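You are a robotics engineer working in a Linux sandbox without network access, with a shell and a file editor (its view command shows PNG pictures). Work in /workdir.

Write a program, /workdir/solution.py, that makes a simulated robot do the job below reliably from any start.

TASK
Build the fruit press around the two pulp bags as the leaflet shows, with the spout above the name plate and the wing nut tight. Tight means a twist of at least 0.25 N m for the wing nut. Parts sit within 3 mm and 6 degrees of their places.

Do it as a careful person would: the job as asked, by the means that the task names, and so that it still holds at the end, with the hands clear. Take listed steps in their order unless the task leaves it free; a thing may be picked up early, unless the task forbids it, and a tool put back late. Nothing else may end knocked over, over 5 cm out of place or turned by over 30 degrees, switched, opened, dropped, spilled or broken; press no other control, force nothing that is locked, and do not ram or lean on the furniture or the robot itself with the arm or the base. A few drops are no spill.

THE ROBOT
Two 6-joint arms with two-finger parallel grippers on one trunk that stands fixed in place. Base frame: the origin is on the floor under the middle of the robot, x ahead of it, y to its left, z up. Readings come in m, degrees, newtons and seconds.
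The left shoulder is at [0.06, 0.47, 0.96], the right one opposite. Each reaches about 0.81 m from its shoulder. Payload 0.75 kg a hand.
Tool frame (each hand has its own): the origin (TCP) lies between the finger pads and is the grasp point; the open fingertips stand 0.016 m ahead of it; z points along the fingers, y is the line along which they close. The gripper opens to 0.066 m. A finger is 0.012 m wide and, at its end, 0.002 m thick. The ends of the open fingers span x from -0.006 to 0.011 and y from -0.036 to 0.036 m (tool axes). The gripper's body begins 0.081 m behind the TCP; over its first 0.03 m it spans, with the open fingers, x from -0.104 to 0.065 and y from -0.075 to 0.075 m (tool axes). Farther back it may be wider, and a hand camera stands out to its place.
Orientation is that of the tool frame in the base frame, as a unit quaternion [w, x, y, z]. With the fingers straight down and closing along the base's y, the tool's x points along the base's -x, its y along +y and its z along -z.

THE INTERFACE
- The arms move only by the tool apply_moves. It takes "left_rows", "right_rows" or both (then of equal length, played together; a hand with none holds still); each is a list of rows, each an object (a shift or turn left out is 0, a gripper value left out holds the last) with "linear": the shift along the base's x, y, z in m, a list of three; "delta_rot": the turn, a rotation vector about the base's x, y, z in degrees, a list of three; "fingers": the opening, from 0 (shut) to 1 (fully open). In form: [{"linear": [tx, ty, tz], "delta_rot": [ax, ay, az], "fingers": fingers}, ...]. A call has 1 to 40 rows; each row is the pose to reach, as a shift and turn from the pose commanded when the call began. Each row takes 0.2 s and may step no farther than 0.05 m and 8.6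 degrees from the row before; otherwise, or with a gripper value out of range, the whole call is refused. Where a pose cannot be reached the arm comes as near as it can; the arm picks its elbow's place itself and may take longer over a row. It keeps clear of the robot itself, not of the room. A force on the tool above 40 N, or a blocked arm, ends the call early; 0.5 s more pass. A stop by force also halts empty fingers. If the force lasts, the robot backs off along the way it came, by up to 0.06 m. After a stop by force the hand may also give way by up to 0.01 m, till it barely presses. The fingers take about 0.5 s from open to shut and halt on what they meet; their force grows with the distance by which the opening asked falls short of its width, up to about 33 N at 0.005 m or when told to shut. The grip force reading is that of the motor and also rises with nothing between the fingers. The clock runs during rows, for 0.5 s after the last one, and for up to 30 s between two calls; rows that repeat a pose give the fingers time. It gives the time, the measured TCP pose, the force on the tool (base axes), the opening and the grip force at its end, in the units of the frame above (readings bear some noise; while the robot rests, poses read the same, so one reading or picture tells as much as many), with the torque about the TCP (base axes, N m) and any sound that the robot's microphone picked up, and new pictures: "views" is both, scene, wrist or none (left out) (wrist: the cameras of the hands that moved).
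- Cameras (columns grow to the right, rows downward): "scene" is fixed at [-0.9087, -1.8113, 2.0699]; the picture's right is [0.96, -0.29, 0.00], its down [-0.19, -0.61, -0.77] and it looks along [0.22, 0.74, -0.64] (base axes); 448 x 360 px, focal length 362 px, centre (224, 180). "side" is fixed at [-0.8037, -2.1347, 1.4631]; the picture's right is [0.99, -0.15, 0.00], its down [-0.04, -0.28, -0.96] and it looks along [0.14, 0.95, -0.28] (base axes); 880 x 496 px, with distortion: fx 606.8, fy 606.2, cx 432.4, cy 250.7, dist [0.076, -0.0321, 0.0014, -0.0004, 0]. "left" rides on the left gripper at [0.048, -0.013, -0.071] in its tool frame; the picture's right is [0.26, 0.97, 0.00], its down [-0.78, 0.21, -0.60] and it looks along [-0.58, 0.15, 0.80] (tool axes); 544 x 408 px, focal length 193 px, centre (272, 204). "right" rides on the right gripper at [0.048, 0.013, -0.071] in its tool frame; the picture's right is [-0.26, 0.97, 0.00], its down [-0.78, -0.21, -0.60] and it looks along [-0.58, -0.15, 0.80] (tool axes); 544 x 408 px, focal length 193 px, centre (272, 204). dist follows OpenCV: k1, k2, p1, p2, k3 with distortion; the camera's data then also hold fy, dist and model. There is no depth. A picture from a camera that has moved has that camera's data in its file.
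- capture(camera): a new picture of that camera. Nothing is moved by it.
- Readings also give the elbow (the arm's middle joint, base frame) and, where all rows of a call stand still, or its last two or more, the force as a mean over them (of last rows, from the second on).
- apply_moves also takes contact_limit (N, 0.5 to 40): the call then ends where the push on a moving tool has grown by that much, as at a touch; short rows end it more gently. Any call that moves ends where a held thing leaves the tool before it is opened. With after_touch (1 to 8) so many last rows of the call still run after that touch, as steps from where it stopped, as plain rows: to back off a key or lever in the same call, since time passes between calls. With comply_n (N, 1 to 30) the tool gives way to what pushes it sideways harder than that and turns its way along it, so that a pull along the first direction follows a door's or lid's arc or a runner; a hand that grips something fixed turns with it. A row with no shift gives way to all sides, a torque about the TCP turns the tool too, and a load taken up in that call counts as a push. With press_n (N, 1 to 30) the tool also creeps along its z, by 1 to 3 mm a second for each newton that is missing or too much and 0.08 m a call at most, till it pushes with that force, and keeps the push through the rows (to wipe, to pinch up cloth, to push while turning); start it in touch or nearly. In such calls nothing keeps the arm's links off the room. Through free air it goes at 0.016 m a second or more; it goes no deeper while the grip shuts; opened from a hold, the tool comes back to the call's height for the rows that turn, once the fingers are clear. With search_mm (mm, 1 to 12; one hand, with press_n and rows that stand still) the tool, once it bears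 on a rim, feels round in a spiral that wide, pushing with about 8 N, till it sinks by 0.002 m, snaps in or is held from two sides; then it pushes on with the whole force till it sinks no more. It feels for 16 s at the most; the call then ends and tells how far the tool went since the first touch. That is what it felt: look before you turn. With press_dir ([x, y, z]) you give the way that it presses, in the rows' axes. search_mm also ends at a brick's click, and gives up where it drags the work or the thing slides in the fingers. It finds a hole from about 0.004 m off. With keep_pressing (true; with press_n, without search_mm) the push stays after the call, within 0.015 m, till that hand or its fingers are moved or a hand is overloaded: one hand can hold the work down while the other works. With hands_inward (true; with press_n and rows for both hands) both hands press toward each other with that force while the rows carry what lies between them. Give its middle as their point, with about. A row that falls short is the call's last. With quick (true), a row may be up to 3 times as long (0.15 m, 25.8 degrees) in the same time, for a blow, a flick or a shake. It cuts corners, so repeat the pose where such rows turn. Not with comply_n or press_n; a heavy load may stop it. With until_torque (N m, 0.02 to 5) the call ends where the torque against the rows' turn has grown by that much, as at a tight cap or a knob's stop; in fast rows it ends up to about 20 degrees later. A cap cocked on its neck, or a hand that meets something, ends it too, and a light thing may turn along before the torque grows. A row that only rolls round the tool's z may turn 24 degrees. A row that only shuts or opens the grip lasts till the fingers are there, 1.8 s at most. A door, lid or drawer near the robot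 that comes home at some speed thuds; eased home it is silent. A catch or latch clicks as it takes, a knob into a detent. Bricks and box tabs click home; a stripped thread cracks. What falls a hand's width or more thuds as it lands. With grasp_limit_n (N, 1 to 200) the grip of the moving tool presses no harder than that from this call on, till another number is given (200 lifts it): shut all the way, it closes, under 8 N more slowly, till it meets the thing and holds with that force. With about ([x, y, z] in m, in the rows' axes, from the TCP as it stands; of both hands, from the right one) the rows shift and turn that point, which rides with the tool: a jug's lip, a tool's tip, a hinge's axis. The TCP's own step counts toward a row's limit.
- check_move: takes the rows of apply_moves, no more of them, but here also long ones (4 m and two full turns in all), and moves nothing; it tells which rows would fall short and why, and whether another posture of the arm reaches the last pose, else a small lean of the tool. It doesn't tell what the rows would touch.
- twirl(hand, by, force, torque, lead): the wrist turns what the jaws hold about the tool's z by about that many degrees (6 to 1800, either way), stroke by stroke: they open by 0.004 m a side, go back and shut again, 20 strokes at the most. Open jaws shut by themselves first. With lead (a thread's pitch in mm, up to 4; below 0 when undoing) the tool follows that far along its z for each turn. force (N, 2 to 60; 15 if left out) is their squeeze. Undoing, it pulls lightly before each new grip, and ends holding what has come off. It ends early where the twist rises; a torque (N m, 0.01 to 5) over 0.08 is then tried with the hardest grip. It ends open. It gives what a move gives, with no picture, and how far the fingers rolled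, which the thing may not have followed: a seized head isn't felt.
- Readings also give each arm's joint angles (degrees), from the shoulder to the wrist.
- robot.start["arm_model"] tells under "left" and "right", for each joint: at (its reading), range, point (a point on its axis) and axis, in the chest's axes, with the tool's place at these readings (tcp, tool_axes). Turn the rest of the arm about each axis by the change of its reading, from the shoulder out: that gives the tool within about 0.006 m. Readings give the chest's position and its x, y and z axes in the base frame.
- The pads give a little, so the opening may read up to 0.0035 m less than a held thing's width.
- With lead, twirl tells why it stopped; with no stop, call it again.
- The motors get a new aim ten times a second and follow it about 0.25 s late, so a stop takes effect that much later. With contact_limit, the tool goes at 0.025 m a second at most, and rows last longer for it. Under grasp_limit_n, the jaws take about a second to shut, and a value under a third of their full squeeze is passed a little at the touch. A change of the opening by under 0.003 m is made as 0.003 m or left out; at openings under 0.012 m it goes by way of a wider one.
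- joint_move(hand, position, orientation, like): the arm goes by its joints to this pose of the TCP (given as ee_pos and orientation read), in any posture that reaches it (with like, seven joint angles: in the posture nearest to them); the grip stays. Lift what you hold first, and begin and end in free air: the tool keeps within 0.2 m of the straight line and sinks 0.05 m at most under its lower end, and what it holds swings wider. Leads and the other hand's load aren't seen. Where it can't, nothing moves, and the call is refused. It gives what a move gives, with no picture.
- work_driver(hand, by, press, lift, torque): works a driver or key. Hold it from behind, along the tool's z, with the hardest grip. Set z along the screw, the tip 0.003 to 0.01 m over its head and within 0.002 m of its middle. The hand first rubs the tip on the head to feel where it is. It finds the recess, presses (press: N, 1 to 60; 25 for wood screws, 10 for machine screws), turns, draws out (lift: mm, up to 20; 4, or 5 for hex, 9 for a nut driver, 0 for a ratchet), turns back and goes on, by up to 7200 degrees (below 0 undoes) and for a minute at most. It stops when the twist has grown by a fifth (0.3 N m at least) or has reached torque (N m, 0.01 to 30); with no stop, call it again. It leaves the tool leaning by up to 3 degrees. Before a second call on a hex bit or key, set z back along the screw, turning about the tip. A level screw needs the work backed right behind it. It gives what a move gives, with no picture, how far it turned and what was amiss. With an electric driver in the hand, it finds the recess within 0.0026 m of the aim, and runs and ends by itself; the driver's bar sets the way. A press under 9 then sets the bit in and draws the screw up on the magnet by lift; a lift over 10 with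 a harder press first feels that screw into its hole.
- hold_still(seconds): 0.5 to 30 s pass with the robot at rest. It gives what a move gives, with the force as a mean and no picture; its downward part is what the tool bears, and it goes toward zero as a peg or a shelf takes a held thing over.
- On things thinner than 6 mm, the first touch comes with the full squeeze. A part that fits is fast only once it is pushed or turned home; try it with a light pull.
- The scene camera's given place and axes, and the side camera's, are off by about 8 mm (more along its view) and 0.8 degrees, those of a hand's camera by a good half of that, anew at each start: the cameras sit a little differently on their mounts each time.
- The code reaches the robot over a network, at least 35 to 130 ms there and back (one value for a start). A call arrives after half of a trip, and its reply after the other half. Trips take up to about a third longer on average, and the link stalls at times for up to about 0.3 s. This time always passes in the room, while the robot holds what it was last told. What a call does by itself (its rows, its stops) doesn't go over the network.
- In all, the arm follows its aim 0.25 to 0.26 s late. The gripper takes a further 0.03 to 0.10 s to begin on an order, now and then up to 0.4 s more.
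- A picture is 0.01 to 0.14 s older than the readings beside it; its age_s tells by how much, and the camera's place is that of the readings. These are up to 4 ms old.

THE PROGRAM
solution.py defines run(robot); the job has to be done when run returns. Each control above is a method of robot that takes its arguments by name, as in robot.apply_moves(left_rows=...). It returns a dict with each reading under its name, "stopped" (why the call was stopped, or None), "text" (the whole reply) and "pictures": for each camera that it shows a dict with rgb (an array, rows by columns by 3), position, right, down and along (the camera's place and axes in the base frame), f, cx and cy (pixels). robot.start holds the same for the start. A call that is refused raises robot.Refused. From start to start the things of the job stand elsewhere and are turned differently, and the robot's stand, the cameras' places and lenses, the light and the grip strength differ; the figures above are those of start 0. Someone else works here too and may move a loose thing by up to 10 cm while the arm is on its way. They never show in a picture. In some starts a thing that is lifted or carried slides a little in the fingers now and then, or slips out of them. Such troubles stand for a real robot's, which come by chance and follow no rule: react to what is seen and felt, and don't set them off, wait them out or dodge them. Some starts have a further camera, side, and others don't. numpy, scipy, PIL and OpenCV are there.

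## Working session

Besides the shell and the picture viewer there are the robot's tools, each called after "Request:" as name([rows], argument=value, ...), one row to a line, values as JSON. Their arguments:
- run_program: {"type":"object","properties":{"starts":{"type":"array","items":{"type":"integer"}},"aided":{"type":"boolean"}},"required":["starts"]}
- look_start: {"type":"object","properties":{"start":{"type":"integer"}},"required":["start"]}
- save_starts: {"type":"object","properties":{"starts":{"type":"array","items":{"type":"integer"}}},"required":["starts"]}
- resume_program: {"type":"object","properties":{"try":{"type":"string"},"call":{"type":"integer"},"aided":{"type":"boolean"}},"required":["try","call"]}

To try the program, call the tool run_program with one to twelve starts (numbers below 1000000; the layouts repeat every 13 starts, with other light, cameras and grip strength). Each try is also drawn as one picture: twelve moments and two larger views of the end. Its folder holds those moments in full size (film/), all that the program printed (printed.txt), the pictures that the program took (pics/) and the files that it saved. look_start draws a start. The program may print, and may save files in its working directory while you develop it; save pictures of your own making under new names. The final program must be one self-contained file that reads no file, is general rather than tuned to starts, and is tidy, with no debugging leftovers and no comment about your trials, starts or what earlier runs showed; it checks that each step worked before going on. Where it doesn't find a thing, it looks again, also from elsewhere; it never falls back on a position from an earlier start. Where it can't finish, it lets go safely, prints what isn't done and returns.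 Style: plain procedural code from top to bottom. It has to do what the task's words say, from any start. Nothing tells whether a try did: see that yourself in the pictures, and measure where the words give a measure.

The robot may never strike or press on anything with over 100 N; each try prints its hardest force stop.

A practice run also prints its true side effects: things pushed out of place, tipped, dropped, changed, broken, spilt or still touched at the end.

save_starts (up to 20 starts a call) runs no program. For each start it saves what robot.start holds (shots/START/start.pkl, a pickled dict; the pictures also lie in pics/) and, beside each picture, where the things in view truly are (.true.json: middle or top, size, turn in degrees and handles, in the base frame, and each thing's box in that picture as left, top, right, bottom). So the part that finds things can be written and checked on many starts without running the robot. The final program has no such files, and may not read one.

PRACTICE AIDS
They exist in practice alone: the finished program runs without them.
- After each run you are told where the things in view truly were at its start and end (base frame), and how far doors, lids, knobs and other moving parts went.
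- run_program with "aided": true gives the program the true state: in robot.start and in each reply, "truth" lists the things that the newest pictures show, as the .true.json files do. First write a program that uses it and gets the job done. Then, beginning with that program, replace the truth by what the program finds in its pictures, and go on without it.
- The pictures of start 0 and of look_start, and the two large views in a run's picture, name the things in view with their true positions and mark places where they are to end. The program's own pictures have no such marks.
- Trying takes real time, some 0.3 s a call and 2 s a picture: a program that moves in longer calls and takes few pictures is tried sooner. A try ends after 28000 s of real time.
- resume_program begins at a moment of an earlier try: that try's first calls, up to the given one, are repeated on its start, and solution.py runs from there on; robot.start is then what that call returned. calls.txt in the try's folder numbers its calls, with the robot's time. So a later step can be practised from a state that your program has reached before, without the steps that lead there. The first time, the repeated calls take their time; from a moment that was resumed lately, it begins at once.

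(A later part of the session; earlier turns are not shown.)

```bash
cd /workdir; cat src/c_see.py src/d_parts.py src/e_vision.py
```

```text
# ---------------------------------------------------------------- shapes

# An edge is a row of point, direction, side and kind. On its side it is brighter, warmer or yellower, as its kind says.
ANY, BRIGHT, WARM, GOLDEN = range(4)
CHANNELS = np.float32([[0.6, 0.3, 0.1], [1, -0.2, -0.8], [0, 1.6, -1.5]])


def line(a, b, side=(0, 0, 0), kind=ANY, step=3.0):
    a, b = np.array(a, float), np.array(b, float)
    count = max(2, int(size(b - a) / step))
    shares = (np.arange(count)[:, None] + 0.7) / (count + 0.4)
    return np.c_[a + shares * (b - a), np.tile(np.r_[(b - a) / size(b - a), side, kind], (count, 1))]


def circle(radius, z, outward=0, kind=ANY, count=48, notch=0):
    angles = np.radians(notch + (360 - 2 * notch) * (np.arange(count) + 0.5) / count)
    c, s, o = np.cos(angles), np.sin(angles), np.zeros(count)
    return np.c_[radius * c, radius * s, o + z, -s, c, o, outward * c, outward * s, o, o + kind]


def bore(top):
    """The edge of a chamfered hole for the spindle."""
    return circle(6.5, top - 1.2, 1, BRIGHT, 24)


def oblong(x0, x1, y0, y1, z, outward=0, kind=ANY):
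    return np.vstack([line((x0, y0, z), (x1, y0, z), (0, -outward, 0), kind),
                      line((x0, y1, z), (x1, y1, z), (0, outward, 0), kind),
                      line((x0, y0, z), (x0, y1, z), (-outward, 0, 0), kind),
                      line((x1, y0, z), (x1, y1, z), (outward, 0, 0), kind)])


def placed(edges, pose):
    axes = pose[:3, :3].T
    return np.c_[apply(pose, edges[:, :3]), edges[:, 3:6] @ axes, edges[:, 6:9] @ axes, edges[:, 9]]


def dots(radius, z, count=8):
    return circle(radius, z, count=count)[:, :3]


def box(x0, x1, y0, y1, z0, z1, bevel=0.0):
    """Corners of a box."""
    corners = np.array([(x, y, z) for x in (x0, x1) for y in (y0, y1) for z in (z0, z1)], float)
    inward = bevel * np.sign(corners.mean(0) - corners)
    return np.unique(np.vstack([corners + inward * (1 - axis) for axis in np.eye(3)]), axis=0)


def drum(radius, z0, z1, bevel=0.0, count=36):
    """Corners of an upright cylinder."""
    rims = {(radius - bevel, z0), (radius, z0 + bevel), (radius, z1 - bevel), (radius - bevel, z1)}
    return np.vstack([dots(r, z, count) for r, z in sorted(rims)])


def ring(inner, outer, z0, z1, count=16):
    """Corners of the convex pieces of a ring."""
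    rims = np.array([dots(r, z, count) for r in (inner / np.cos(np.pi / count), outer) for z in (z0, z1)])
    return [np.vstack([rims[:, k - 1], rims[:, k]]) for k in range(count)]


def faces(corners):
    return np.unique(ConvexHull(corners).equations.round(4), axis=0)


def cloud(pieces):
    """Points some 5 mm apart on the surface of convex pieces."""
    weights = np.random.default_rng(0).dirichlet([0.4] * 3, 500)
    points = np.vstack([(weights[:4000 // len(c)] @ c[ConvexHull(c).simplices]).reshape(-1, 3) for c in pieces])
    return points[np.unique(points // 5 @ [1, 1e3, 1e6], return_index=True)[1]]


def silhouette(corners, eye, kind):
    """The edges that bound a convex body as seen from the eye."""
    rays = corners - eye
    rays /= np.linalg.norm(rays, axis=1)[:, None]
    ahead = rays.max(0) + rays.min(0)
    across = np.linalg.svd(ahead[None])[2][1:]
    flat = rays @ across.T / np.maximum(rays @ ahead / size(ahead), 0.02)[:, None]
    order = cv2.convexHull(flat.astype(np.float32), returnPoints=False)[:, 0]
    following = np.roll(order, -1)
    ends = np.r_[0, np.cumsum(np.linalg.norm(rays[following] - rays[order], axis=1))]
    count = int(np.clip(ends[-1] * 60, 24, 110))
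    position = np.interp((np.arange(count) + 0.5) / count * ends[-1], ends, np.arange(len(ends)))
    a, b = corners[order[position.astype(int)]], corners[following[position.astype(int)]]
    points = a + (position % 1)[:, None] * (b - a)
    inward = np.cross(b - a, points - eye)
    inward *= np.sign((inward * (corners.mean(0) - points)).sum(1))[:, None]
    along, inward = [v / np.linalg.norm(v, axis=1)[:, None] for v in (b - a, inward)]
    return np.c_[points, along, inward, np.full(count, kind)]


def hidden(points, eye, bodies):
    """Which points lie behind the bodies, a list of parts with their poses."""
    covered = np.zeros(len(points), bool)
    for part, pose in bodies:
        local, local_eye = apply(inv(pose), points), apply(inv(pose), eye)
        for planes in part["solids"]:
            a, b = local @ planes[:, :3].T + planes[:, 3] + 0.3, planes[:, :3] @ local_eye + planes[:, 3] + 0.3
            crossing = a / np.where(np.abs(a - b) < 1e-9, 1e-9, a - b)
            enter = np.where(a > 0, np.where(b > 0, 2, crossing), 0).max(1)
            leave = np.where((a <= 0) & (b > 0), crossing, 1).min(1)
            covered |= enter < leave
    return covered


def shape(name, edges=(), lumps=(), solids=(), spots=(), turns=0):
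    """A part: its fixed edges, convex lumps whose outlines show, further solids that hide things,
    spots with their tints, and how many turns about z look nearly alike (0 if it is round)."""
    pieces = [corners for corners, _ in lumps] + list(solids)
    return {"name": name, "edges": np.vstack([np.zeros((0, 10)), *edges]), "lumps": lumps, "spots": spots, "turns": turns,
            "solids": [faces(corners) for corners in pieces], "corners": np.vstack(pieces), "cloud": cloud(pieces)}


# ---------------------------------------------------------------- the parts

# Tints are log red/green, log green/blue and log brightness against the table, then the width of each.
RED = (0.93, 0.08, -0.7, 0.4, 0.2, 0.9)
IRON = (0.0, -0.02, -0.8, 0.07, 0.08, 0.45)
STEEL = (0.02, 0.0, 0.1, 0.08, 0.08, 0.8)
YELLOW = (0.2, 0.6, -0.2, 0.2, 0.45, 0.9)
PULP = (0.11, 0.42, 0.1, 0.09, 0.33, 0.6)
BEECH = (0.22, 0.34, -0.1, 0.12, 0.18, 0.7)
OAK = (0.31, 0.36, -0.4, 0.13, 0.17, 0.6)
WALNUT = (0.28, 0.21, -0.7, 0.13, 0.13, 0.55)
BRASS = (0.22, 1.05, -0.3, 0.18, 0.5, 1.0)
SHADE = (0.0, 0.0, -1.2, 0.15, 0.15, 0.8)

DECK, SPINDLE_TOP = 32.0, 202.0             # heights on the base
FLOOR, SLOT_FLOOR, SLOT_RADIUS = 16.0, 4.0, 49.1    # measures of the pan

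SPINDLE = np.vstack([drum(5.6, 48, 197, count=16), dots(4, SPINDLE_TOP, 16)])
BASE = shape("base", turns=2, lumps=[(box(-80, 80, -80, 80, 12, DECK, 2.5), ANY), (SPINDLE, ANY)],
             edges=[oblong(-8, 8, -8, 8, 48)], solids=[box(-8, 8, -8, 8, DECK, 48)],
             spots=[(np.vstack([dots(95, DECK, 4), dots(68, DECK)]), IRON)])
NAME_PLATE = line((80.2, -44, 21.5), (80.2, 44, 21.5), step=5)[:, :3]

SLOT_EDGES = np.vstack([oblong(43.6, 54.65, -15.55, 15.55, FLOOR, 1, BRIGHT), line((58, -15.5, FLOOR), (58, 15.5, FLOOR), (-1, 0, 0), BRIGHT)])
PAN = shape(
    "pan", turns=8,
    edges=[placed(SLOT_EDGES, frame(axes=rz(45 * k))) for k in range(8)]
    + [oblong(-8.5, 8.5, -8.5, 8.5, FLOOR, 1, BRIGHT), circle(75, 21, -1, ANY, 90, 8), circle(72.45, 21, 1, BRIGHT, 90, 8),
       circle(75, 0, -1, WARM, 60, 10), oblong(-2.5, 2.5, 9.6, 39.7, 25.6), oblong(-2.5, 2.5, -39.7, -9.6, 25.6),
       line((76, 10.6, 12), (98, 10.6, 12), (0, -1, 0), WARM, 0.8), line((76, -10.6, 12), (98, -10.6, 12), (0, 1, 0), WARM, 0.8)],
    solids=[drum(75, 0, 4), drum(57, 0, FLOOR, count=16), box(-2.5, 2.5, 9.6, 39.7, 0, 25.6), box(-2.5, 2.5, -39.7, -9.6, 0, 25.6)]
    + ring(72, 75, 0, 19.8),
    spots=[(np.vstack([dots(28, FLOOR, 4), dots(66, 18), [(x, y, 10) for x in (84, 92) for y in (-4, 4)]]), RED)])


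def pillow():
    directions = np.vstack([dots(np.cos(a), np.sin(a), 24) for a in np.radians(np.arange(-82.5, 90, 15))])
    return directions / np.linalg.norm(directions, 4, axis=1)[:, None] * [28.5, 14, 27] + [0, 0, 27]


BAG = shape("pulp bag", turns=2, lumps=[(pillow(), GOLDEN)],
            spots=[(np.array([(x, y, 51.0) for x in (-19, -7, 7, 19) for y in (-8, 8)]), PULP)])

STAVE = shape("stave", turns=2, lumps=[(box(-15, 15, -5, 5, 0, 85, 0.8), GOLDEN)], edges=[oblong(-14.6, 14.6, -4.6, 4.6, 84.7)],
              spots=[(np.array([(x, y, z) for x in (-10, 0, 10) for y, z in ((0, 85), (-5, 70), (5, 70), (-5, 30), (5, 30))]), BEECH)])

RACK_SLOTS = [frame([x, y, 6]) for y in (-28, 28) for x in (-78, -26, 26, 78)]
RACK = shape("rack", turns=2, lumps=[(box(-102, 102, -40, 40, 0, 26), ANY)])
FULL_RACK = shape("rack of staves", turns=2, lumps=RACK["lumps"] + [(apply(slot, STAVE["corners"]), GOLDEN) for slot in RACK_SLOTS],
                  spots=[(np.array([apply(slot, [x, 0, 85]) for slot in RACK_SLOTS for x in (-8, 8)]), BEECH)])

HOOP = shape("hoop", edges=[circle(60.1, 16, count=72), circle(45.5, 16, count=60), circle(60, 0, count=60)],
             solids=ring(45.5, 60.3, 13.5, 16) + ring(57, 60.3, 0, 16), spots=[(dots(53, 16), STEEL)])

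PLATE = shape("pressing plate", lumps=[(drum(42, 0, 12, 0.8), WARM)], solids=[drum(16.8, 0, 30)],
              edges=[bore(30), circle(16.8, 29.8, count=36)], spots=[(dots(33, 12), OAK), (dots(12, 30, 4), OAK)])

SPACER = shape("spacer", lumps=[(drum(24, 0, 18, 0.8), WARM)], edges=[bore(18)], spots=[(dots(17, 18), WALNUT)])

WASHER = shape("washer", solids=[drum(19, 0, 8, 0.5)], edges=[bore(8), circle(18.9, 7.7, count=30)],
               spots=[(dots(12, 8), STEEL), (dots(2.5, 8, 5), SHADE)])

WING = np.array([(x, y, z) for x, z in ((11, 4), (28, 11), (28, 27), (21, 29), (11, 19.5)) for y in (-2.6, 2.6)])
NUT = shape("wing nut", turns=2, lumps=[(drum(12, 0, 20, 0.6), WARM), (WING, WARM), (WING * [-1, 1, 1], WARM)], edges=[bore(20)],
            spots=[(np.vstack([dots(10, 20, 4), [(x, 0, 29) for x in (-25, -19, 19, 25)]]), BRASS)])

# The gripper in the tool frame: the middle between the fingertips, the pieces of a finger, and the body.
TIP = np.array([3.5, 0, 16])
FINGER = [np.array([(x, depth, z) for x, z, depths in rims for depth in depths], float) for rims in (
    [(8.7, 16, (0, 1.8)), (-1.1, 16, (0, 1.8)), (19, -36, (5.15, 25)), (-19.7, -36, (5.15, 25))],
    [(19, -36, (5, 27)), (25, -42, (6, 28)), (27, -49, (7, 28)), (25, -55, (7, 28)), (19, -58, (8, 28)),
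     (-25, -58, (8, 28)), (-25, -51, (7, 28)), (-20, -36, (5, 27))],
    [(x, z, (8, 28)) for x in (-22, 19) for z in (-58, -81)])]
GRIPPER = [box(-17, 22, -75, 75, -108, -81), box(40, 66, -24, 24, -92, -66), box(22, 66, -24, 24, -125, -85),
           box(-104, -17, -28, 28, -145, -103), box(-35, 35, -35, 35, -235, -105)]


def jaws(opening):
    """The convex pieces of both fingers, the tips first."""
    return [(corners + [0, opening / 2, 0]) * [1, side, 1] for corners in FINGER for side in (-1, 1)]

# ---------------------------------------------------------------- seeing

def mount(hand, values=None):
    """The camera's pose in the tool frame."""
    side = SIDE[hand]
    right, along = np.array([-side * 0.25624, 0.96661, 0]), np.array([-0.57684, -side * 0.15292, 0.80241])
    return nudge(frame([48, 13 * side, -71], np.c_[right, np.cross(along, right), along]), errors(hand, values)[6:12])


def project(view, points):
    local = apply(inv(view["camera"]), points)
    return view["centre"] + view["focal"] * local[..., :2] / np.maximum(local[..., 2:], 1)


def orient(view):
    """Sets a view's poses and the mask of its fingers by the present calibration."""
    view["tool"] = true_pose(view["hand"], view["angles"])
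    view["camera"] = view["tool"] @ mount(view["hand"])
    mask = np.zeros(view["image"].shape[:2], np.uint8)
    for corners in jaws(view["opening"]):
        pixels = project(view, apply(view["tool"], corners))
        cv2.fillConvexPoly(mask, cv2.convexHull(pixels.clip(-9999, 9999).round().astype(np.int32)), 1)
    mask[[0, -1]] = mask[:, [0, -1]] = 1
    view["blind"] = cv2.dilate(mask, np.ones((7, 7))) > 0
    return view


def make_view(hand, picture, angles, opening):
    image = np.asarray(picture["rgb"], np.float32)
    view = orient({"hand": hand, "angles": angles, "opening": opening, "image": image, "focal": picture["f"],
                   "centre": np.array([picture["cx"], picture["cy"]]) - 0.5})
    logs = np.log(cv2.GaussianBlur(image, (0, 0), 1) + 8)
    tints = np.dstack([logs[..., 0] - logs[..., 1], logs[..., 1] - logs[..., 2], logs.mean(2)])
    upper = tints[:200][~view["blind"][:200]]
    cast = STATE[hand].setdefault("cast", np.median(upper[:, :2], 0))
    grey = upper[np.argsort(np.abs(upper[:, :2] - cast).sum(1))[:len(upper) // 3], 2]
    view["tints"] = tints - np.float32([*cast, np.percentile(grey, 60)])
    return view


def look(hand):
    take_readings(STATE["robot"].apply_moves(**{hand + "_rows": [{"linear": [0, 0, 0]}]}, views="wrist"))
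    return make_view(hand, STATE["reply"]["pictures"][hand], STATE[hand]["angles"], STATE[hand]["opening"])


def cells(view, pixels):
    """Rows and columns of pixels; those outside the picture fall on its blind border."""
    height, width = view["blind"].shape
    return (pixels[..., 1].clip(0, height - 1) + 0.5).astype(int), (pixels[..., 0].clip(0, width - 1) + 0.5).astype(int)


def seen_edges(view, part, pose, bodies=()):
    """The edges of a part that show in a view, with their pixels and normals."""
    eye = view["camera"][:3, 3]
    edges = np.vstack([part["edges"]] + [silhouette(c, apply(inv(pose), eye), kind) for c, kind in part["lumps"]])
    world = placed(edges, pose)
    pixels = project(view, world[:, :3])
    along, side = [project(view, world[:, :3] + 0.1 * world[:, k:k + 3]) - pixels for k in (3, 6)]
    normals = np.c_[along[:, 1], -along[:, 0]] / (np.linalg.norm(along, axis=1)[:, None] + 1e-12)
    normals *= np.where((normals * side).sum(1) < 0, -1, 1)[:, None]
    shown = ~view["blind"][cells(view, pixels)]
    world[:len(part["edges"]), :3] += 1.5 * pose[:3, 2]     # edges at the foot of a chamfer still show
    shown[shown] = ~hidden(world[shown, :3], eye, [(part, pose), *bodies])
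    return edges[shown], pixels[shown], normals[shown]


def nearest_edges(view, pixels, normals, kinds, reach):
    """How far along each normal the picture has a fitting edge, and how clear that edge is."""
    steps = np.arange(-reach - 1, reach + 1.01, 0.5)
    profile = 0
    for aside in (-1, 0, 1):
        at = (pixels + aside * normals[:, ::-1] * [-1, 1])[:, None] + steps[:, None] * normals[:, None]
        profile += cv2.remap(view["image"], at.astype(np.float32), None, cv2.INTER_CUBIC, None, cv2.BORDER_REPLICATE) / 3
    slope = profile[:, 3:-1] - profile[:, 1:-3] + 0.5 * (profile[:, 4:] - profile[:, :-4])
    slope /= profile.mean((1, 2))[:, None, None] + 30
    rows = np.arange(len(pixels))
    strength = np.dstack([np.sqrt((slope ** 2).mean(2)), slope @ CHANNELS.T])[rows, :, kinds.astype(int)]
    before, here, after, steps = strength[:, :-2], strength[:, 1:-1], strength[:, 2:], steps[3:-3]
    peaks = (here > before) & (here >= after) & (here > 0.04)
    best = (peaks * np.sqrt(np.abs(here)) * np.exp(-(steps / reach) ** 2)).argmax(1)
    before, here, after, found = before[rows, best], here[rows, best], after[rows, best], peaks[rows, best]
    offsets = steps[best] + 0.25 * (before - after) / np.minimum(before - 2 * here + after, -1e-9)
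    return np.where(found, offsets, 0), np.where(found, np.clip(here / 0.15, 0, 1), 0)


def tint_map(view, tint):
    """How well each pixel matches a tint, from 0 to 1."""
    if tint not in view:
        mean, width = np.float32(tint).reshape(2, 3)
        view[tint] = 1 / (1 + (((view["tints"] - mean) / width) ** 2).sum(2) ** 2)
    return view[tint]


def tint_match(view, part, pose, bodies=()):
    """The share of a part's visible spots that have their tint."""
    matches = []
    for spots, tint in part["spots"]:
        points = apply(pose, spots)
        at = cells(view, project(view, points))
        shown = ~view["blind"][at] & ~hidden(points, view["camera"][:3, 3], [(part, pose), *bodies])
        matches += list(tint_map(view, tint)[at][shown])
    return (sum(matches) + 0.25) / (len(matches) + 0.5)


def refine(view, part, pose, guess, doubt, bodies=(), reaches=(5, 3, 2, 1.5)):
    """Draws a pose onto the picture's edges. Gives the pose, its merit from 0 to 1, and its information matrix."""
    prior, camera = np.linalg.inv(doubt), view["camera"]
    for reach in reaches:
        edges, pixels, normals = seen_edges(view, part, pose, bodies)
        if len(edges) < 8:
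            return {"pose": pose, "merit": 0.0, "sharpness": 0.0, "information": 0 * prior}
        offsets, clarity = nearest_edges(view, pixels, normals, edges[:, 9], reach)
        for _ in range(3):
            points = apply(pose, edges[:, :3])
            misses = ((project(view, points) - pixels) * normals).sum(1) - offsets
            local = apply(inv(camera), points)
            pull = np.c_[normals, -(normals * local[:, :2]).sum(1) / local[:, 2]] * view["focal"] / local[:, 2:]
            pull = pull @ camera[:3, :3].T
            rows = np.c_[pull, np.radians(np.cross(points - pose[:3, 3], pull))]
            weights = clarity / (1 + (4 * misses / reach) ** 2)
            information = rows.T @ (rows * weights[:, None])
            pose = nudge(pose, -np.linalg.solve(information + prior, rows.T @ (weights * misses) + prior @ gap(pose, guess)))
    sharpness = (clarity * np.exp(-misses ** 2 / (0.75 + (0.4 * view["focal"] / local[:, 2]) ** 2))).sum() / (len(edges) + 10)
    merit = sharpness * np.sqrt(tint_match(view, part, pose, bodies))
    return {"pose": pose, "merit": merit, "sharpness": sharpness, "information": information}


def best_of(fits, measure="merit"):
    return max(fits, key=lambda found: found[measure])


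def edge_maps(view, blur):
    """Nearness to an edge of each of twelve directions and three kinds, for each pixel."""
    if "slopes" not in view:
        smooth = cv2.GaussianBlur(view["image"], (0, 0), 0.8)
        scale = 0.48 * (cv2.GaussianBlur(smooth.mean(2), (0, 0), 3)[..., None] + 30)
        dx, dy = cv2.Sobel(smooth, -1, 1, 0) / scale, cv2.Sobel(smooth, -1, 0, 1) / scale
        xx, xy, yy, kx, ky = (dx * dx).mean(2), (dx * dy).mean(2), (dy * dy).mean(2), dx @ CHANNELS.T, dy @ CHANNELS.T
        view["slopes"] = []
        for c, s in np.float32([(np.cos(a), np.sin(a)) for a in np.arange(12) * np.pi / 6]):
            power = np.abs(c * c * xx + 2 * c * s * xy + s * s * yy)
            kinds = np.dstack([np.sqrt(power) - np.sqrt(np.abs(xx + yy - power)), c * kx + s * ky - np.abs(c * ky - s * kx)])
            view["slopes"].append((255 * kinds.clip(0, 1)).astype(np.uint8))
    if blur not in view:
        view[blur] = np.array([cv2.GaussianBlur(cv2.dilate(m, np.ones((blur, blur))), (0, 0), blur / 2) for m in view["slopes"]])
        view[blur][:, view["blind"]] = 70
    return view[blur]


def tint_scores(view, spots, places, axes):
    """For many poses at once, how well the spots match their tints."""
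    scores = [np.zeros((len(places), 1))]
    for points, tint in spots:
        at = cells(view, project(view, places[:, None] + points @ axes.transpose(0, 2, 1)))
        scores.append(np.where(view["blind"][at], 0.3, tint_map(view, tint)[at]))
    return np.hstack(scores).mean(1)


def fit(view, part, guess, doubt, bodies=(), count=2500):
    """The best pose of a part near a guess whose covariance is doubt."""
    edges, _, normals = seen_edges(view, part, guess, bodies)
    if len(edges) < 8:
        return refine(view, part, guess, guess, doubt, bodies)
    chosen = np.linspace(0, len(edges) - 1, min(len(edges), 100)).astype(int)
    points, kinds = edges[chosen, :3], edges[chosen, 9].astype(int)
    directions = np.round(np.arctan2(normals[chosen, 1], normals[chosen, 0]) * 6 / np.pi).astype(int) % 12
    spots = [(p[~hidden(apply(guess, p), view["camera"][:3, 3], [(part, guess), *bodies])], tint) for p, tint in part["spots"]]
    random, root = np.random.default_rng(0), np.linalg.cholesky(doubt)
    draws = random.normal(size=(count, 6)) * np.linspace(0.1, 1.4, count)[:, None] ** 0.5
    for blur, scatter in ((7, 0.3), (7, 0.15), (3, 0.08), (3, 0)):
        steps = draws @ root.T
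        places = guess[:3, 3] + steps[:, :3]
        axes = Rotation.from_rotvec(steps[:, 3:], degrees=True).as_matrix() @ guess[:3, :3]
        rows, columns = cells(view, project(view, places[:, None] + points @ axes.transpose(0, 2, 1)))
        scores = edge_maps(view, blur)[directions, rows, columns, kinds].mean(1) / 255
        scores += 0.3 * tint_scores(view, spots, places, axes) - 0.002 * (draws ** 2).sum(1)
        draws = draws[np.argsort(-scores)]
        if scatter:
            draws = np.repeat(draws[:30], 25, 0) + scatter * random.normal(size=(750, 6))
    starts = [nudge(guess, root @ draws[0]), nudge(guess, root @ draws[8]), guess]
    return best_of(refine(view, part, start, guess, doubt, bodies) for start in starts)


def sweep(view, part, rest, keep=5):
    """Likely poses of a part anywhere in a view. rest gives its height and the way it lies."""
    random = np.random.default_rng(0)
    count = 120000 if part["turns"] else 50000
    pixels = random.uniform(size=(count, 2)) * view["blind"].shape[::-1]
    rays = np.c_[(pixels - view["centre"]) / view["focal"], np.ones(count)] @ view["camera"][:3, :3].T
    rays = rays[~view["blind"][cells(view, pixels)] & (rays[:, 2] < -0.4 * np.linalg.norm(rays, axis=1))]
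    eye = view["camera"][:3, 3]
    places = eye + rays * ((apply(rest, part["spots"][0][0])[:, 2].mean() - eye[2]) / rays[:, 2:])
    places[:, 2] = rest[2, 3]
    places = places[(places[:, 0] > 170) & (places[:, 0] < 830) & (np.abs(places[:, 1]) < 800)]
    if len(places) == 0:
        return []
    spins = random.uniform(0, 360 * bool(part["turns"]), (len(places), 1)) * [0, 0, 1]
    axes = Rotation.from_rotvec(spins, degrees=True).as_matrix() @ rest[:3, :3]
    scores = tint_scores(view, part["spots"], places, axes)
    best = np.argsort(-scores)[:max(1500, min(30000, int((scores > 0.5).sum())))]
    places, axes, scores = places[best], axes[best].transpose(0, 2, 1), scores[best]
    above = apply(inv(rest), [0, 0, 1e4])
    edges = np.vstack([part["edges"]] + [silhouette(corners, above, kind) for corners, kind in part["lumps"]])
    edges = edges[~hidden(edges[:, :3], above, [(part, frame())])]
    edges = edges[np.linspace(0, len(edges) - 1, 48).astype(int)]
    points = places[:, None] + edges[:, :3] @ axes
    pixels = project(view, points)
    along = project(view, points + edges[:, 3:6] @ axes) - pixels
    directions = np.round(np.arctan2(along[..., 0], -along[..., 1]) * 6 / np.pi).astype(int) % 12
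    scores *= edge_maps(view, 3)[(directions, *cells(view, pixels), ANY)].mean(1)
    poses = []
    while len(poses) < keep and scores.max() > 20:
        k = scores.argmax()
        poses.append(frame(places[k], axes[k].T))
        scores[np.linalg.norm(places - places[k], axis=1) < max(20, 0.5 * np.ptp(part["corners"][:, 1]))] = 0
    return poses


def best_turn(view, part, found, doubt, bodies):
    """Of the turns of a fit that look nearly alike, the one that fits best."""
    if part["turns"] <= 2 or found["merit"] < 0.15:
        return found
    return best_of((refine(view, part, pose, pose, doubt, bodies) for pose in turned(found["pose"], part["turns"])), "sharpness")


def detect(view, part, rest, keep=4, bodies=(), level=0.4):
    """Fits of a part anywhere in a view, the best first. level is the doubt about the camera's tilt."""
    found = []
    for pose in sweep(view, part, rest, keep):
        doubt = spread(pose, [5, 5, 0.5, 0.1, 0.1, 7 if part["turns"] else 0.1])
        doubt += spread(pose, [0, 0, 0, level, level, 0])
        ray = np.r_[pose[:3, 3] - view["camera"][:3, 3], 0, 0, 0]
        doubt += np.outer(ray, ray) * (0.015 * level) ** 2
        best = fit(view, part, pose, doubt, bodies, 1200)
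        found.append(best_turn(view, part, best, doubt, bodies))
    found.sort(key=lambda f: -f["merit"])
    return [f for k, f in enumerate(found) if all(apart(f["pose"], g["pose"]) > 20 for g in found[:k])]
```

```bash
cd /workdir; cat src/f_calib.py src/g_plan.py src/h_find.py
```

```text
# ---------------------------------------------------------------- calibration

ERROR_SIZES = np.tile([2, 1.5, 1.5, 5, 1.5, 3, 5, 5, 5, 0.3, 0.3, 0.3, 5, 5, 2], 2)
OVERHEAD = TABLE + 260      # the tool clears everything at this height
LOOKOUTS = {"left": [(500, 150), (430, 330), (620, 300), (450, -50), (640, 100), (330, 130), (550, 480), (300, 400)],
            "right": [(530, -90), (430, -230), (430, -430), (580, -300), (580, -520), (310, -330), (400, 30), (400, -600),
                      (270, -130), (680, -150)]}
STANCES = [(25, 15, 60), (15, -15, 125), (35, 0, 75), (25, -20, 0), (15, 15, -65), (30, 10, -125), (35, -15, -70), (10, 0, 0)]


def vantage(hand, place, distance, lean=0, bank=0, roll=0, lowest=OVERHEAD):
    """A pose within reach from which the camera sees a place clear of the fingers."""
    axes = rz(heading(hand, place)) @ turn([bank, 0, 0]) @ leaning(0, lean, roll)
    pose = frame(place - axes @ (mount(hand)[:3, 3] + distance * np.array([-0.1, 0, 1])), axes)
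    pose[2, 3] = max(pose[2, 3], lowest)
    for _ in range(60):
        if leeway(hand, pose) > 2:
            break
        outward = 8 * np.sign(motor_angles(hand, pose)[2] - 60)
        pose = shifted(pose, rz(heading(hand, place))[:, 0] * outward)
    return pose


def view_from_above(hand, place):
    """Looks at a place on the table from clear above."""
    lean = np.clip((size(place[:2] - SHOULDER[hand][:2]) - 480) / 7, 0, 35)
    rise(hand)
    move(hand, vantage(hand, np.r_[place[:2], TABLE], 330 / np.cos(np.radians(lean)), lean), opening=OPEN)
    return look(hand)


def within_reach(hand, pose):
    """A pose drawn in toward the shoulder and tilted as far as the arm's joints demand."""
    while motor_angles(hand, pose)[2] < LOWEST[2]:
        pose = shifted(pose, -3 * rz(heading(hand, apply(pose, [0, 0, -WRIST])))[:, 0])
    return true_pose(hand, motor_angles(hand, pose).clip(LOWEST, HIGHEST))


def rise(hand, height=OVERHEAD):
    if aim(hand)[2, 3] < height - 10:
        move(hand, within_reach(hand, raised(aim(hand), height - aim(hand)[2, 3])), pace=20)


def park(hand):
    rise(hand)
    move(hand, frame([380, SHOULDER[hand][1], OVERHEAD + 20], DOWN), opening=OPEN)


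def mark_pose(index, values=None):
    x, y, angle = (STATE["values"] if values is None else values)[30 + 3 * index:33 + 3 * index]
    return frame([x, y, TABLE], rz(angle))


def adjust(values, sightings):
    """The calibration and the places of the landmarks that best explain the sightings."""
    def misfits(values):
        mounts = {hand: mount(hand, values) for hand in HANDS}
        rows = [values[:30] / ERROR_SIZES]
        for hand, angles, index, pose, weight in sightings:
            from_tool = frame() if index is None else inv(true_pose(hand, angles, values)) @ mark_pose(index, values)
            rows.append(weight @ gap(inv(mounts[hand]) @ from_tool, pose))
        return np.concatenate(rows)
    return least_squares(misfits, values, loss="soft_l1", f_scale=2, ftol=1e-4, max_nfev=25)


def record(view, found, index, values, twist=0):
    """Adds a sighting of a landmark, or with no index of the fingers, to the calibration, unless it is at odds with it."""
    to_camera = np.kron(np.eye(2), view["camera"][:3, :3].T)
    doubt = np.linalg.inv(found["information"] + 1e-4 * np.eye(6)) + np.diag([0.2] * 3 + [0.02] * 3)
    weight = np.linalg.cholesky(np.linalg.inv(to_camera @ doubt @ to_camera.T)).T
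    pose = inv(view["camera"]) @ found["pose"] @ frame(axes=rz(twist))
    sightings = STATE["sightings"] + [(view["hand"], view["angles"], index, pose, weight)]
    result = adjust(values, sightings)
    if result.cost > STATE["misfit"] + 18:
        return False
    STATE.update(sightings=sightings, values=result.x, misfit=result.cost)
    return True


def record_landmark(view, part, found, period):
    """A landmark that is not where it was counts as a new one."""
    values, pose = STATE["values"], found["pose"]
    options = [((len(values) - 30) // 3, np.r_[values, pose[:2, 3], yaw(pose)])]
    if part["name"] in STATE["marks"]:
        options.insert(0, (STATE["marks"][part["name"]], values))
    for index, start in options:
        if record(view, found, index, start, period * round((yaw(mark_pose(index, start)) - yaw(pose)) / period)):
            STATE["marks"][part["name"]] = index
            return True
    return False


def sight_fingers(views):
    """Ties the camera to the fingertips, which stand out in the median of many views."""
    last = views[-1]
    picture = {"rgb": np.median([view["image"] for view in views], 0), "f": last["focal"],
               "cx": last["centre"][0] + 0.5, "cy": last["centre"][1] + 0.5}
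    view = make_view(last["hand"], picture, last["angles"], last["opening"])
    view["blind"][1:-1, 1:-1] = False
    pieces = jaws(np.median([view["opening"] for view in views]))
    tips = shape("fingers", lumps=[(corners, ANY) for corners in pieces[:2]], solids=[c + [0, 0, 5] for c in pieces[2:]])
    record(view, fit(view, tips, view["tool"], spread(view["tool"], [2, 2, 3, 0.3, 0.3, 0.3])), None, STATE["values"])


def sight_landmarks(view):
    """Uses the base and the pan in a view for the calibration. True if one of them served."""
    served = False
    for part, period in ((BASE, 90), (PAN, 45)):
        level = 1 if any(sighting[0] == view["hand"] for sighting in STATE["sightings"]) else 3.5
        for found in detect(view, part, frame([0, 0, TABLE]), 2, level=level)[:1]:
            if found["merit"] > 0.45 and in_sight(view, part, found["pose"]) > 0.6 and record_landmark(view, part, found, period):
                served = True
                orient(view)
    return served


def in_sight(view, part, pose):
    """The share of a part that is in the picture and not behind the fingers."""
    points = np.vstack([spots for spots, _ in part["spots"]])
    return 1 - view["blind"][cells(view, project(view, apply(pose, points)))].mean()


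def calibrate(hand):
    """Finds the errors of an arm's readings from views of the base and the pan. Gives these views."""
    rise(hand)
    views = []
    for place in LOOKOUTS[hand]:
        view = view_from_above(hand, np.array(place))
        if sight_landmarks(view):
            views.append(view)
            break
    if not views:
        raise RuntimeError("neither the base nor the pan is to be seen")
    for count, (lean, bank, roll) in enumerate(STANCES * 2):
        if count >= len(STANCES) and len(views) >= len(STANCES):
            break
        places = [mark_pose(index)[:3, 3] for index in STATE["marks"].values()]
        place = min(places, key=lambda p: size(p - SHOULDER[hand]))
        move(hand, vantage(hand, place + [0, 0, 30], 320, lean, bank, roll + 15 * (count // len(STANCES))))
        view = look(hand)
        if sight_landmarks(view):
            views.append(view)
    if len(views) < 6:
        raise RuntimeError(f"the {hand} arm could not be calibrated")
    sight_fingers(views)
    return views


# ---------------------------------------------------------------- room to move

HAND_BODY = shape("gripper", solids=GRIPPER)
HAND_FINGER = shape("finger", solids=FINGER)
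STAND_FRONT, STAND_TOP = 175.0, 835.0       # the robot's own stand


def built():
    return [(part, STATE["press"] @ place) for part, place in STATE["built"]]


def bodies(but=None):
    """All things known, or all but the loose one at a pose."""
    return built() + [(part, pose) for part, pose in STATE["loose"] if pose is not but]


def obstacles(things):
    return np.vstack([apply(pose, part["cloud"]) for part, pose in things])


def distance(solids, points):
    return min((points @ planes[:, :3].T + planes[:, 3]).max(1).min(initial=40) for planes in solids)


def clearance(pose, opening, points, load=None):
    """How far the gripper and its load are from the table, the stand and the points. Fingers may come 8 mm nearer."""
    local = apply(inv(pose), points)
    local = local[(np.abs(local + [0, 0, 60]) < [170, 130, 210]).all(1)]
    beside = np.c_[local[:, 0], np.abs(local[:, 1]) - opening / 2, local[:, 2]]
    corners = apply(pose, HAND_BODY["corners"])
    gaps = [distance(HAND_BODY["solids"], local), distance(HAND_FINGER["solids"], beside) + 8,
            corners[:, 2].min() - TABLE, (corners[:, ::2] - [STAND_FRONT, STAND_TOP]).max(1).min()]
    if load:
        part, held = load
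        low, high, local = part["corners"].min(0), part["corners"].max(0), apply(inv(held), local)
        gaps.append(np.maximum(low - local, local - high).max(1).min(initial=40))
    return min(gaps)


def lowest_point(pose, load):
    points = [TIP] if not load else np.vstack([TIP, apply(load[1], load[0]["corners"])])
    return apply(pose, points)[:, 2].min()


def travel(hand, goal, opening=None):
    """Goes up, across and down to a pose, on the lowest way that is clear."""
    if size(gap(goal, aim(hand)) * [1, 1, 0, 1, 1, 1]) < 20:
        move(hand, goal, pace=10, opening=opening)
        return
    arm, points, ways = STATE[hand], obstacles(bodies()), []
    for height in TABLE + np.arange(105, 260, 25):
        vias = [within_reach(hand, raised(pose, max(0, height - lowest_point(pose, arm["load"])))) for pose in (aim(hand), goal)]
        room = min(clearance(true_pose(hand, q), OPEN, points, arm["load"]) for q in route(hand, *vias, 20))
        ways.append((room, vias))
        if room > 18:
            break
    vias = max(ways, key=lambda way: way[0])[1]
    if size(gap(vias[0], aim(hand))) > 2:
        move(hand, vias[0], pace=20)
    move(hand, vias[1], goal, pace=20 if arm["load"] else 30, opening=opening)


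def easiest(hand, poses, grip, opening, points, lift):
    """Of several poses of a part, the one where a grip has most room, also when lifted. Gives the room and the index."""
    rooms = []
    for pose in poses:
        tool = pose @ grip
        joints = min(leeway(hand, tool), leeway(hand, raised(tool, lift)))
        free = clearance(tool, opening, points) - 5 if joints > 0 else 0
        strain = np.abs(motor_angles(hand, tool)) @ [0, 0, 0, 0.01, 0, 0.003]
        rooms.append(min(joints, free, 8) + 0.03 * min(joints, free, 25) - strain)
    return max(rooms), int(np.argmax(rooms))


# ---------------------------------------------------------------- finding things

def grip_at(point, toward, lean):
    """The tool's pose on a part with the fingertips at a point. A lean below 0 has the camera on top."""
    axes = leaning(toward + 180 * (lean < 0), lean)
    return frame(point - axes @ TIP, axes)


# For each part: the least merit of a true sighting, the ways it rests on the table, how many of its turns are alike,
# its width in the jaws, the slack of the open jaws, how far it must go straight up, and its grips, the best first.
BASE.update(merit=0.45, rests=[frame()], alike=4, width=20, slack=8,
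            grips=[grip_at(rz(toward) @ [14, 0, 37.5], toward, lean) for lean in (53, -54) for toward in (0, 90, 180, 270)])
PAN.update(merit=0.35, rests=[frame()], alike=1, width=5, slack=7, lift=180,
           grips=[grip_at([0, 27 * side, 20], -90 * side, lean) for lean in (-38, -45, 38, 45) for side in (-1, 1)])
BAG.update(merit=0.24, rests=[frame([0, 0, 4])], alike=2, width=29, slack=9, lift=40,
           grips=[grip_at([-13, 0, 30], 0, lean) for lean in (-43, 40, 47, -52, 55, 25)])
STAVE.update(merit=0.4, rests=[frame([0, 0, 6]), frame(), frame([0, 0, 5], turn([90, 0, 0]))], alike=2, width=30, slack=7, lift=30,
             grips=[grip_at([0, -1.5, 73], 90, lean) for lean in (20, 12, 28, 36, 45)])
HOOP.update(merit=0.4, rests=[frame()], alike=24, width=15, slack=7, lift=110,
            grips=[grip_at([52.9, 0, 9], toward, lean) for lean in (20, 30, 40) for toward in (-90, 90)])
PLATE.update(merit=0.42, rests=[frame()], alike=24, width=34, slack=9, lift=110,
             grips=[grip_at([0, 0, 18], 0, lean) for lean in (0, 12, 24, 36)])
SPACER.update(merit=0.42, rests=[frame()], alike=24, width=48, slack=8, lift=80,
              grips=[grip_at([0, 0, 6], 0, lean) for lean in (0, 12, 24, 36)])
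WASHER.update(merit=0.42, rests=[frame()], alike=24, width=38, slack=8, lift=45,
              grips=[grip_at([0, 0, 1.5 + lean / 15], 0, lean) for lean in (0, 12, 24, 36)])
NUT.update(merit=0.3, rests=[frame()], alike=2, width=24, slack=8, lift=35,
           grips=[grip_at([-TIP[0], 0, 5], 0, lean) for lean in (0, 20, 45)])
FULL_RACK.update(merit=0.5)


def known(part):
    return [pose for other, pose in STATE["loose"] if other is part]


def forget(*poses):
    STATE["loose"] = [thing for thing in STATE["loose"] if all(thing[1] is not pose for pose in poses)]


def middle(part, pose):
    return apply(pose, (part["corners"].min(0) + part["corners"].max(0)) / 2)


def occupied(place):
    """Whether a place lies within a thing that is known."""
    for part, pose in bodies():
        local = apply(inv(pose), place)
        if (local > part["corners"].min(0) - 3).all() and (local < part["corners"].max(0) + 3).all():
            return True
    return False


def close_view(hand, place, distance=170):
    """Looks at a place from near by."""
    stances = [leaning(0, lean) for lean in (0, 15, 30, 45)]
    stances = [frame(-axes @ (mount(hand)[:3, 3] + distance * np.array([-0.1, 0, 1])), axes) for axes in stances]
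    sides, points = turned(frame(place), 12), obstacles(bodies())
    options = [(*easiest(hand, sides, stance, OPEN, points, 0), stance) for stance in stances]
    _, index, stance = max(options, key=lambda option: min(option[0], 6))
    travel(hand, within_reach(hand, sides[index] @ stance), OPEN)
    return look(hand)


def sight_loose(view, part, pose):
    """Measures a loose part anew near a pose. Gives its pose, or None if it is not there."""
    forget(pose)
    doubt = spread(pose, [3, 3, 0.7, 0.3, 0.3, 3 if part["turns"] else 0.1])
    found = best_turn(view, part, fit(view, part, pose, doubt, bodies()), doubt, bodies())
    if found["merit"] < part["merit"]:
        return None
    STATE["loose"].append((part, found["pose"]))
    return found["pose"]


def sight_rack(view):
    """Takes note of the rack and the staves in it. A first fit may be off by one slot."""
    for found in detect(view, FULL_RACK, frame([0, 0, TABLE]), 2, built())[:1]:
        poses = [found["pose"] @ frame([shift, 0, 0]) for shift in (-52, 0, 52)]
        found = best_of(fit(view, FULL_RACK, pose, spread(pose, [2, 2, 0.7, 0.3, 0.3, 1]), built(), 500) for pose in poses)
        if found["merit"] > FULL_RACK["merit"] and in_sight(view, FULL_RACK, found["pose"]) > 0.9:
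            forget(*known(RACK))
            staves = [found["pose"] @ slot for slot in RACK_SLOTS]
            STATE["loose"] += [(RACK, found["pose"])] + [(STAVE, pose) for pose in staves if tint_match(view, STAVE, pose) > 0.4]


def search(hand, *wanted, singly=False):
    """Looks over the table, first below the hand, till the wanted parts are known. singly counts staves without their rack."""
    def missing(part):
        return len(known(part)) < sum(other is part for other in wanted)

    for place in [aim(hand)[:2, 3]] * singly + LOOKOUTS[hand]:
        if not any(map(missing, wanted)):
            return
        view = view_from_above(hand, np.array(place))
        if missing(STAVE):
            sight_rack(view)
        for part in {part["name"]: part for part in wanted if missing(part) and (singly or part is not STAVE)}.values():
            fits = [found for rest in part["rests"] for found in detect(view, part, raised(rest, TABLE), 4, built())]
            for found in sorted(fits, key=lambda found: -found["merit"]):
                pose = found["pose"]
                if not missing(part) or found["merit"] < 0.8 * part["merit"] or occupied(middle(part, pose)):
                    continue
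                if found["merit"] > 1.3 * part["merit"]:
                    STATE["loose"].append((part, pose))
                else:
                    sight_loose(close_view(hand, middle(part, pose)), part, pose)


def whole_press():
    """What is built so far as one part, with the edges of its firm pieces."""
    edges = [placed(part["edges"], place) for part, place in STATE["built"] if part is BASE or part is PAN or part is HOOP]
    return dict(BASE, edges=np.vstack(edges), solids=[planes @ inv(place) for part, place in STATE["built"] for planes in part["solids"]],
                spots=[(apply(place, points), tint) for part, place in STATE["built"][:2] for points, tint in part["spots"]])


def sight_press(view, doubt=1.5):
    """Measures the place of the press anew."""
    load, press = STATE[view["hand"]]["load"], STATE["press"]
    found = fit(view, dict(whole_press(), spots=()), press, spread(press, [doubt, doubt, 0.7, 0.2, 0.2, 0.7 * doubt]),
                [(load[0], view["tool"] @ load[1])] if load else [])
    if found["sharpness"] < 0.4:
        raise Mishap("the press is not where it was")
    STATE["press"] = frame(found["pose"][:3, 3], rz(yaw(found["pose"])))


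def find_press(hand):
    """Looks for the press again from above."""
    for place in [STATE["press"][:2, 3], *LOOKOUTS[hand]]:
        view, press = view_from_above(hand, np.array(place)), whole_press()
        found = fit(view, press, STATE["press"], spread(STATE["press"], [5, 5, 2, 0.5, 0.5, 4]))
        if found["sharpness"] < 0.55:
            found = best_of([found] + detect(view, dict(press, turns=4), frame([0, 0, TABLE]), 2))
        if found["sharpness"] > 0.5 and found["merit"] > 0.3:
            before = yaw(STATE["press"])
            STATE["press"] = frame([*found["pose"][:2, 3], TABLE], rz(before + wrap(yaw(found["pose"]) - before, 90)))
            return
    raise RuntimeError("the press is not to be found")


def find_base(views):
    """Takes the base from the calibration and tells by the views on which side its name plate is."""
    def yellowness(pose):
        points, total = apply(pose, NAME_PLATE), 0
        for view in views:
            at = cells(view, project(view, points))
            total += tint_map(view, YELLOW)[at][~view["blind"][at] & ~hidden(points, view["camera"][:3, 3], [(BASE, pose)])].sum()
        return total

    views = [orient(view) for view in views]
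    STATE.update(press=max(turned(mark_pose(STATE["marks"]["base"]), 4), key=yellowness), built=[(BASE, frame())])
```

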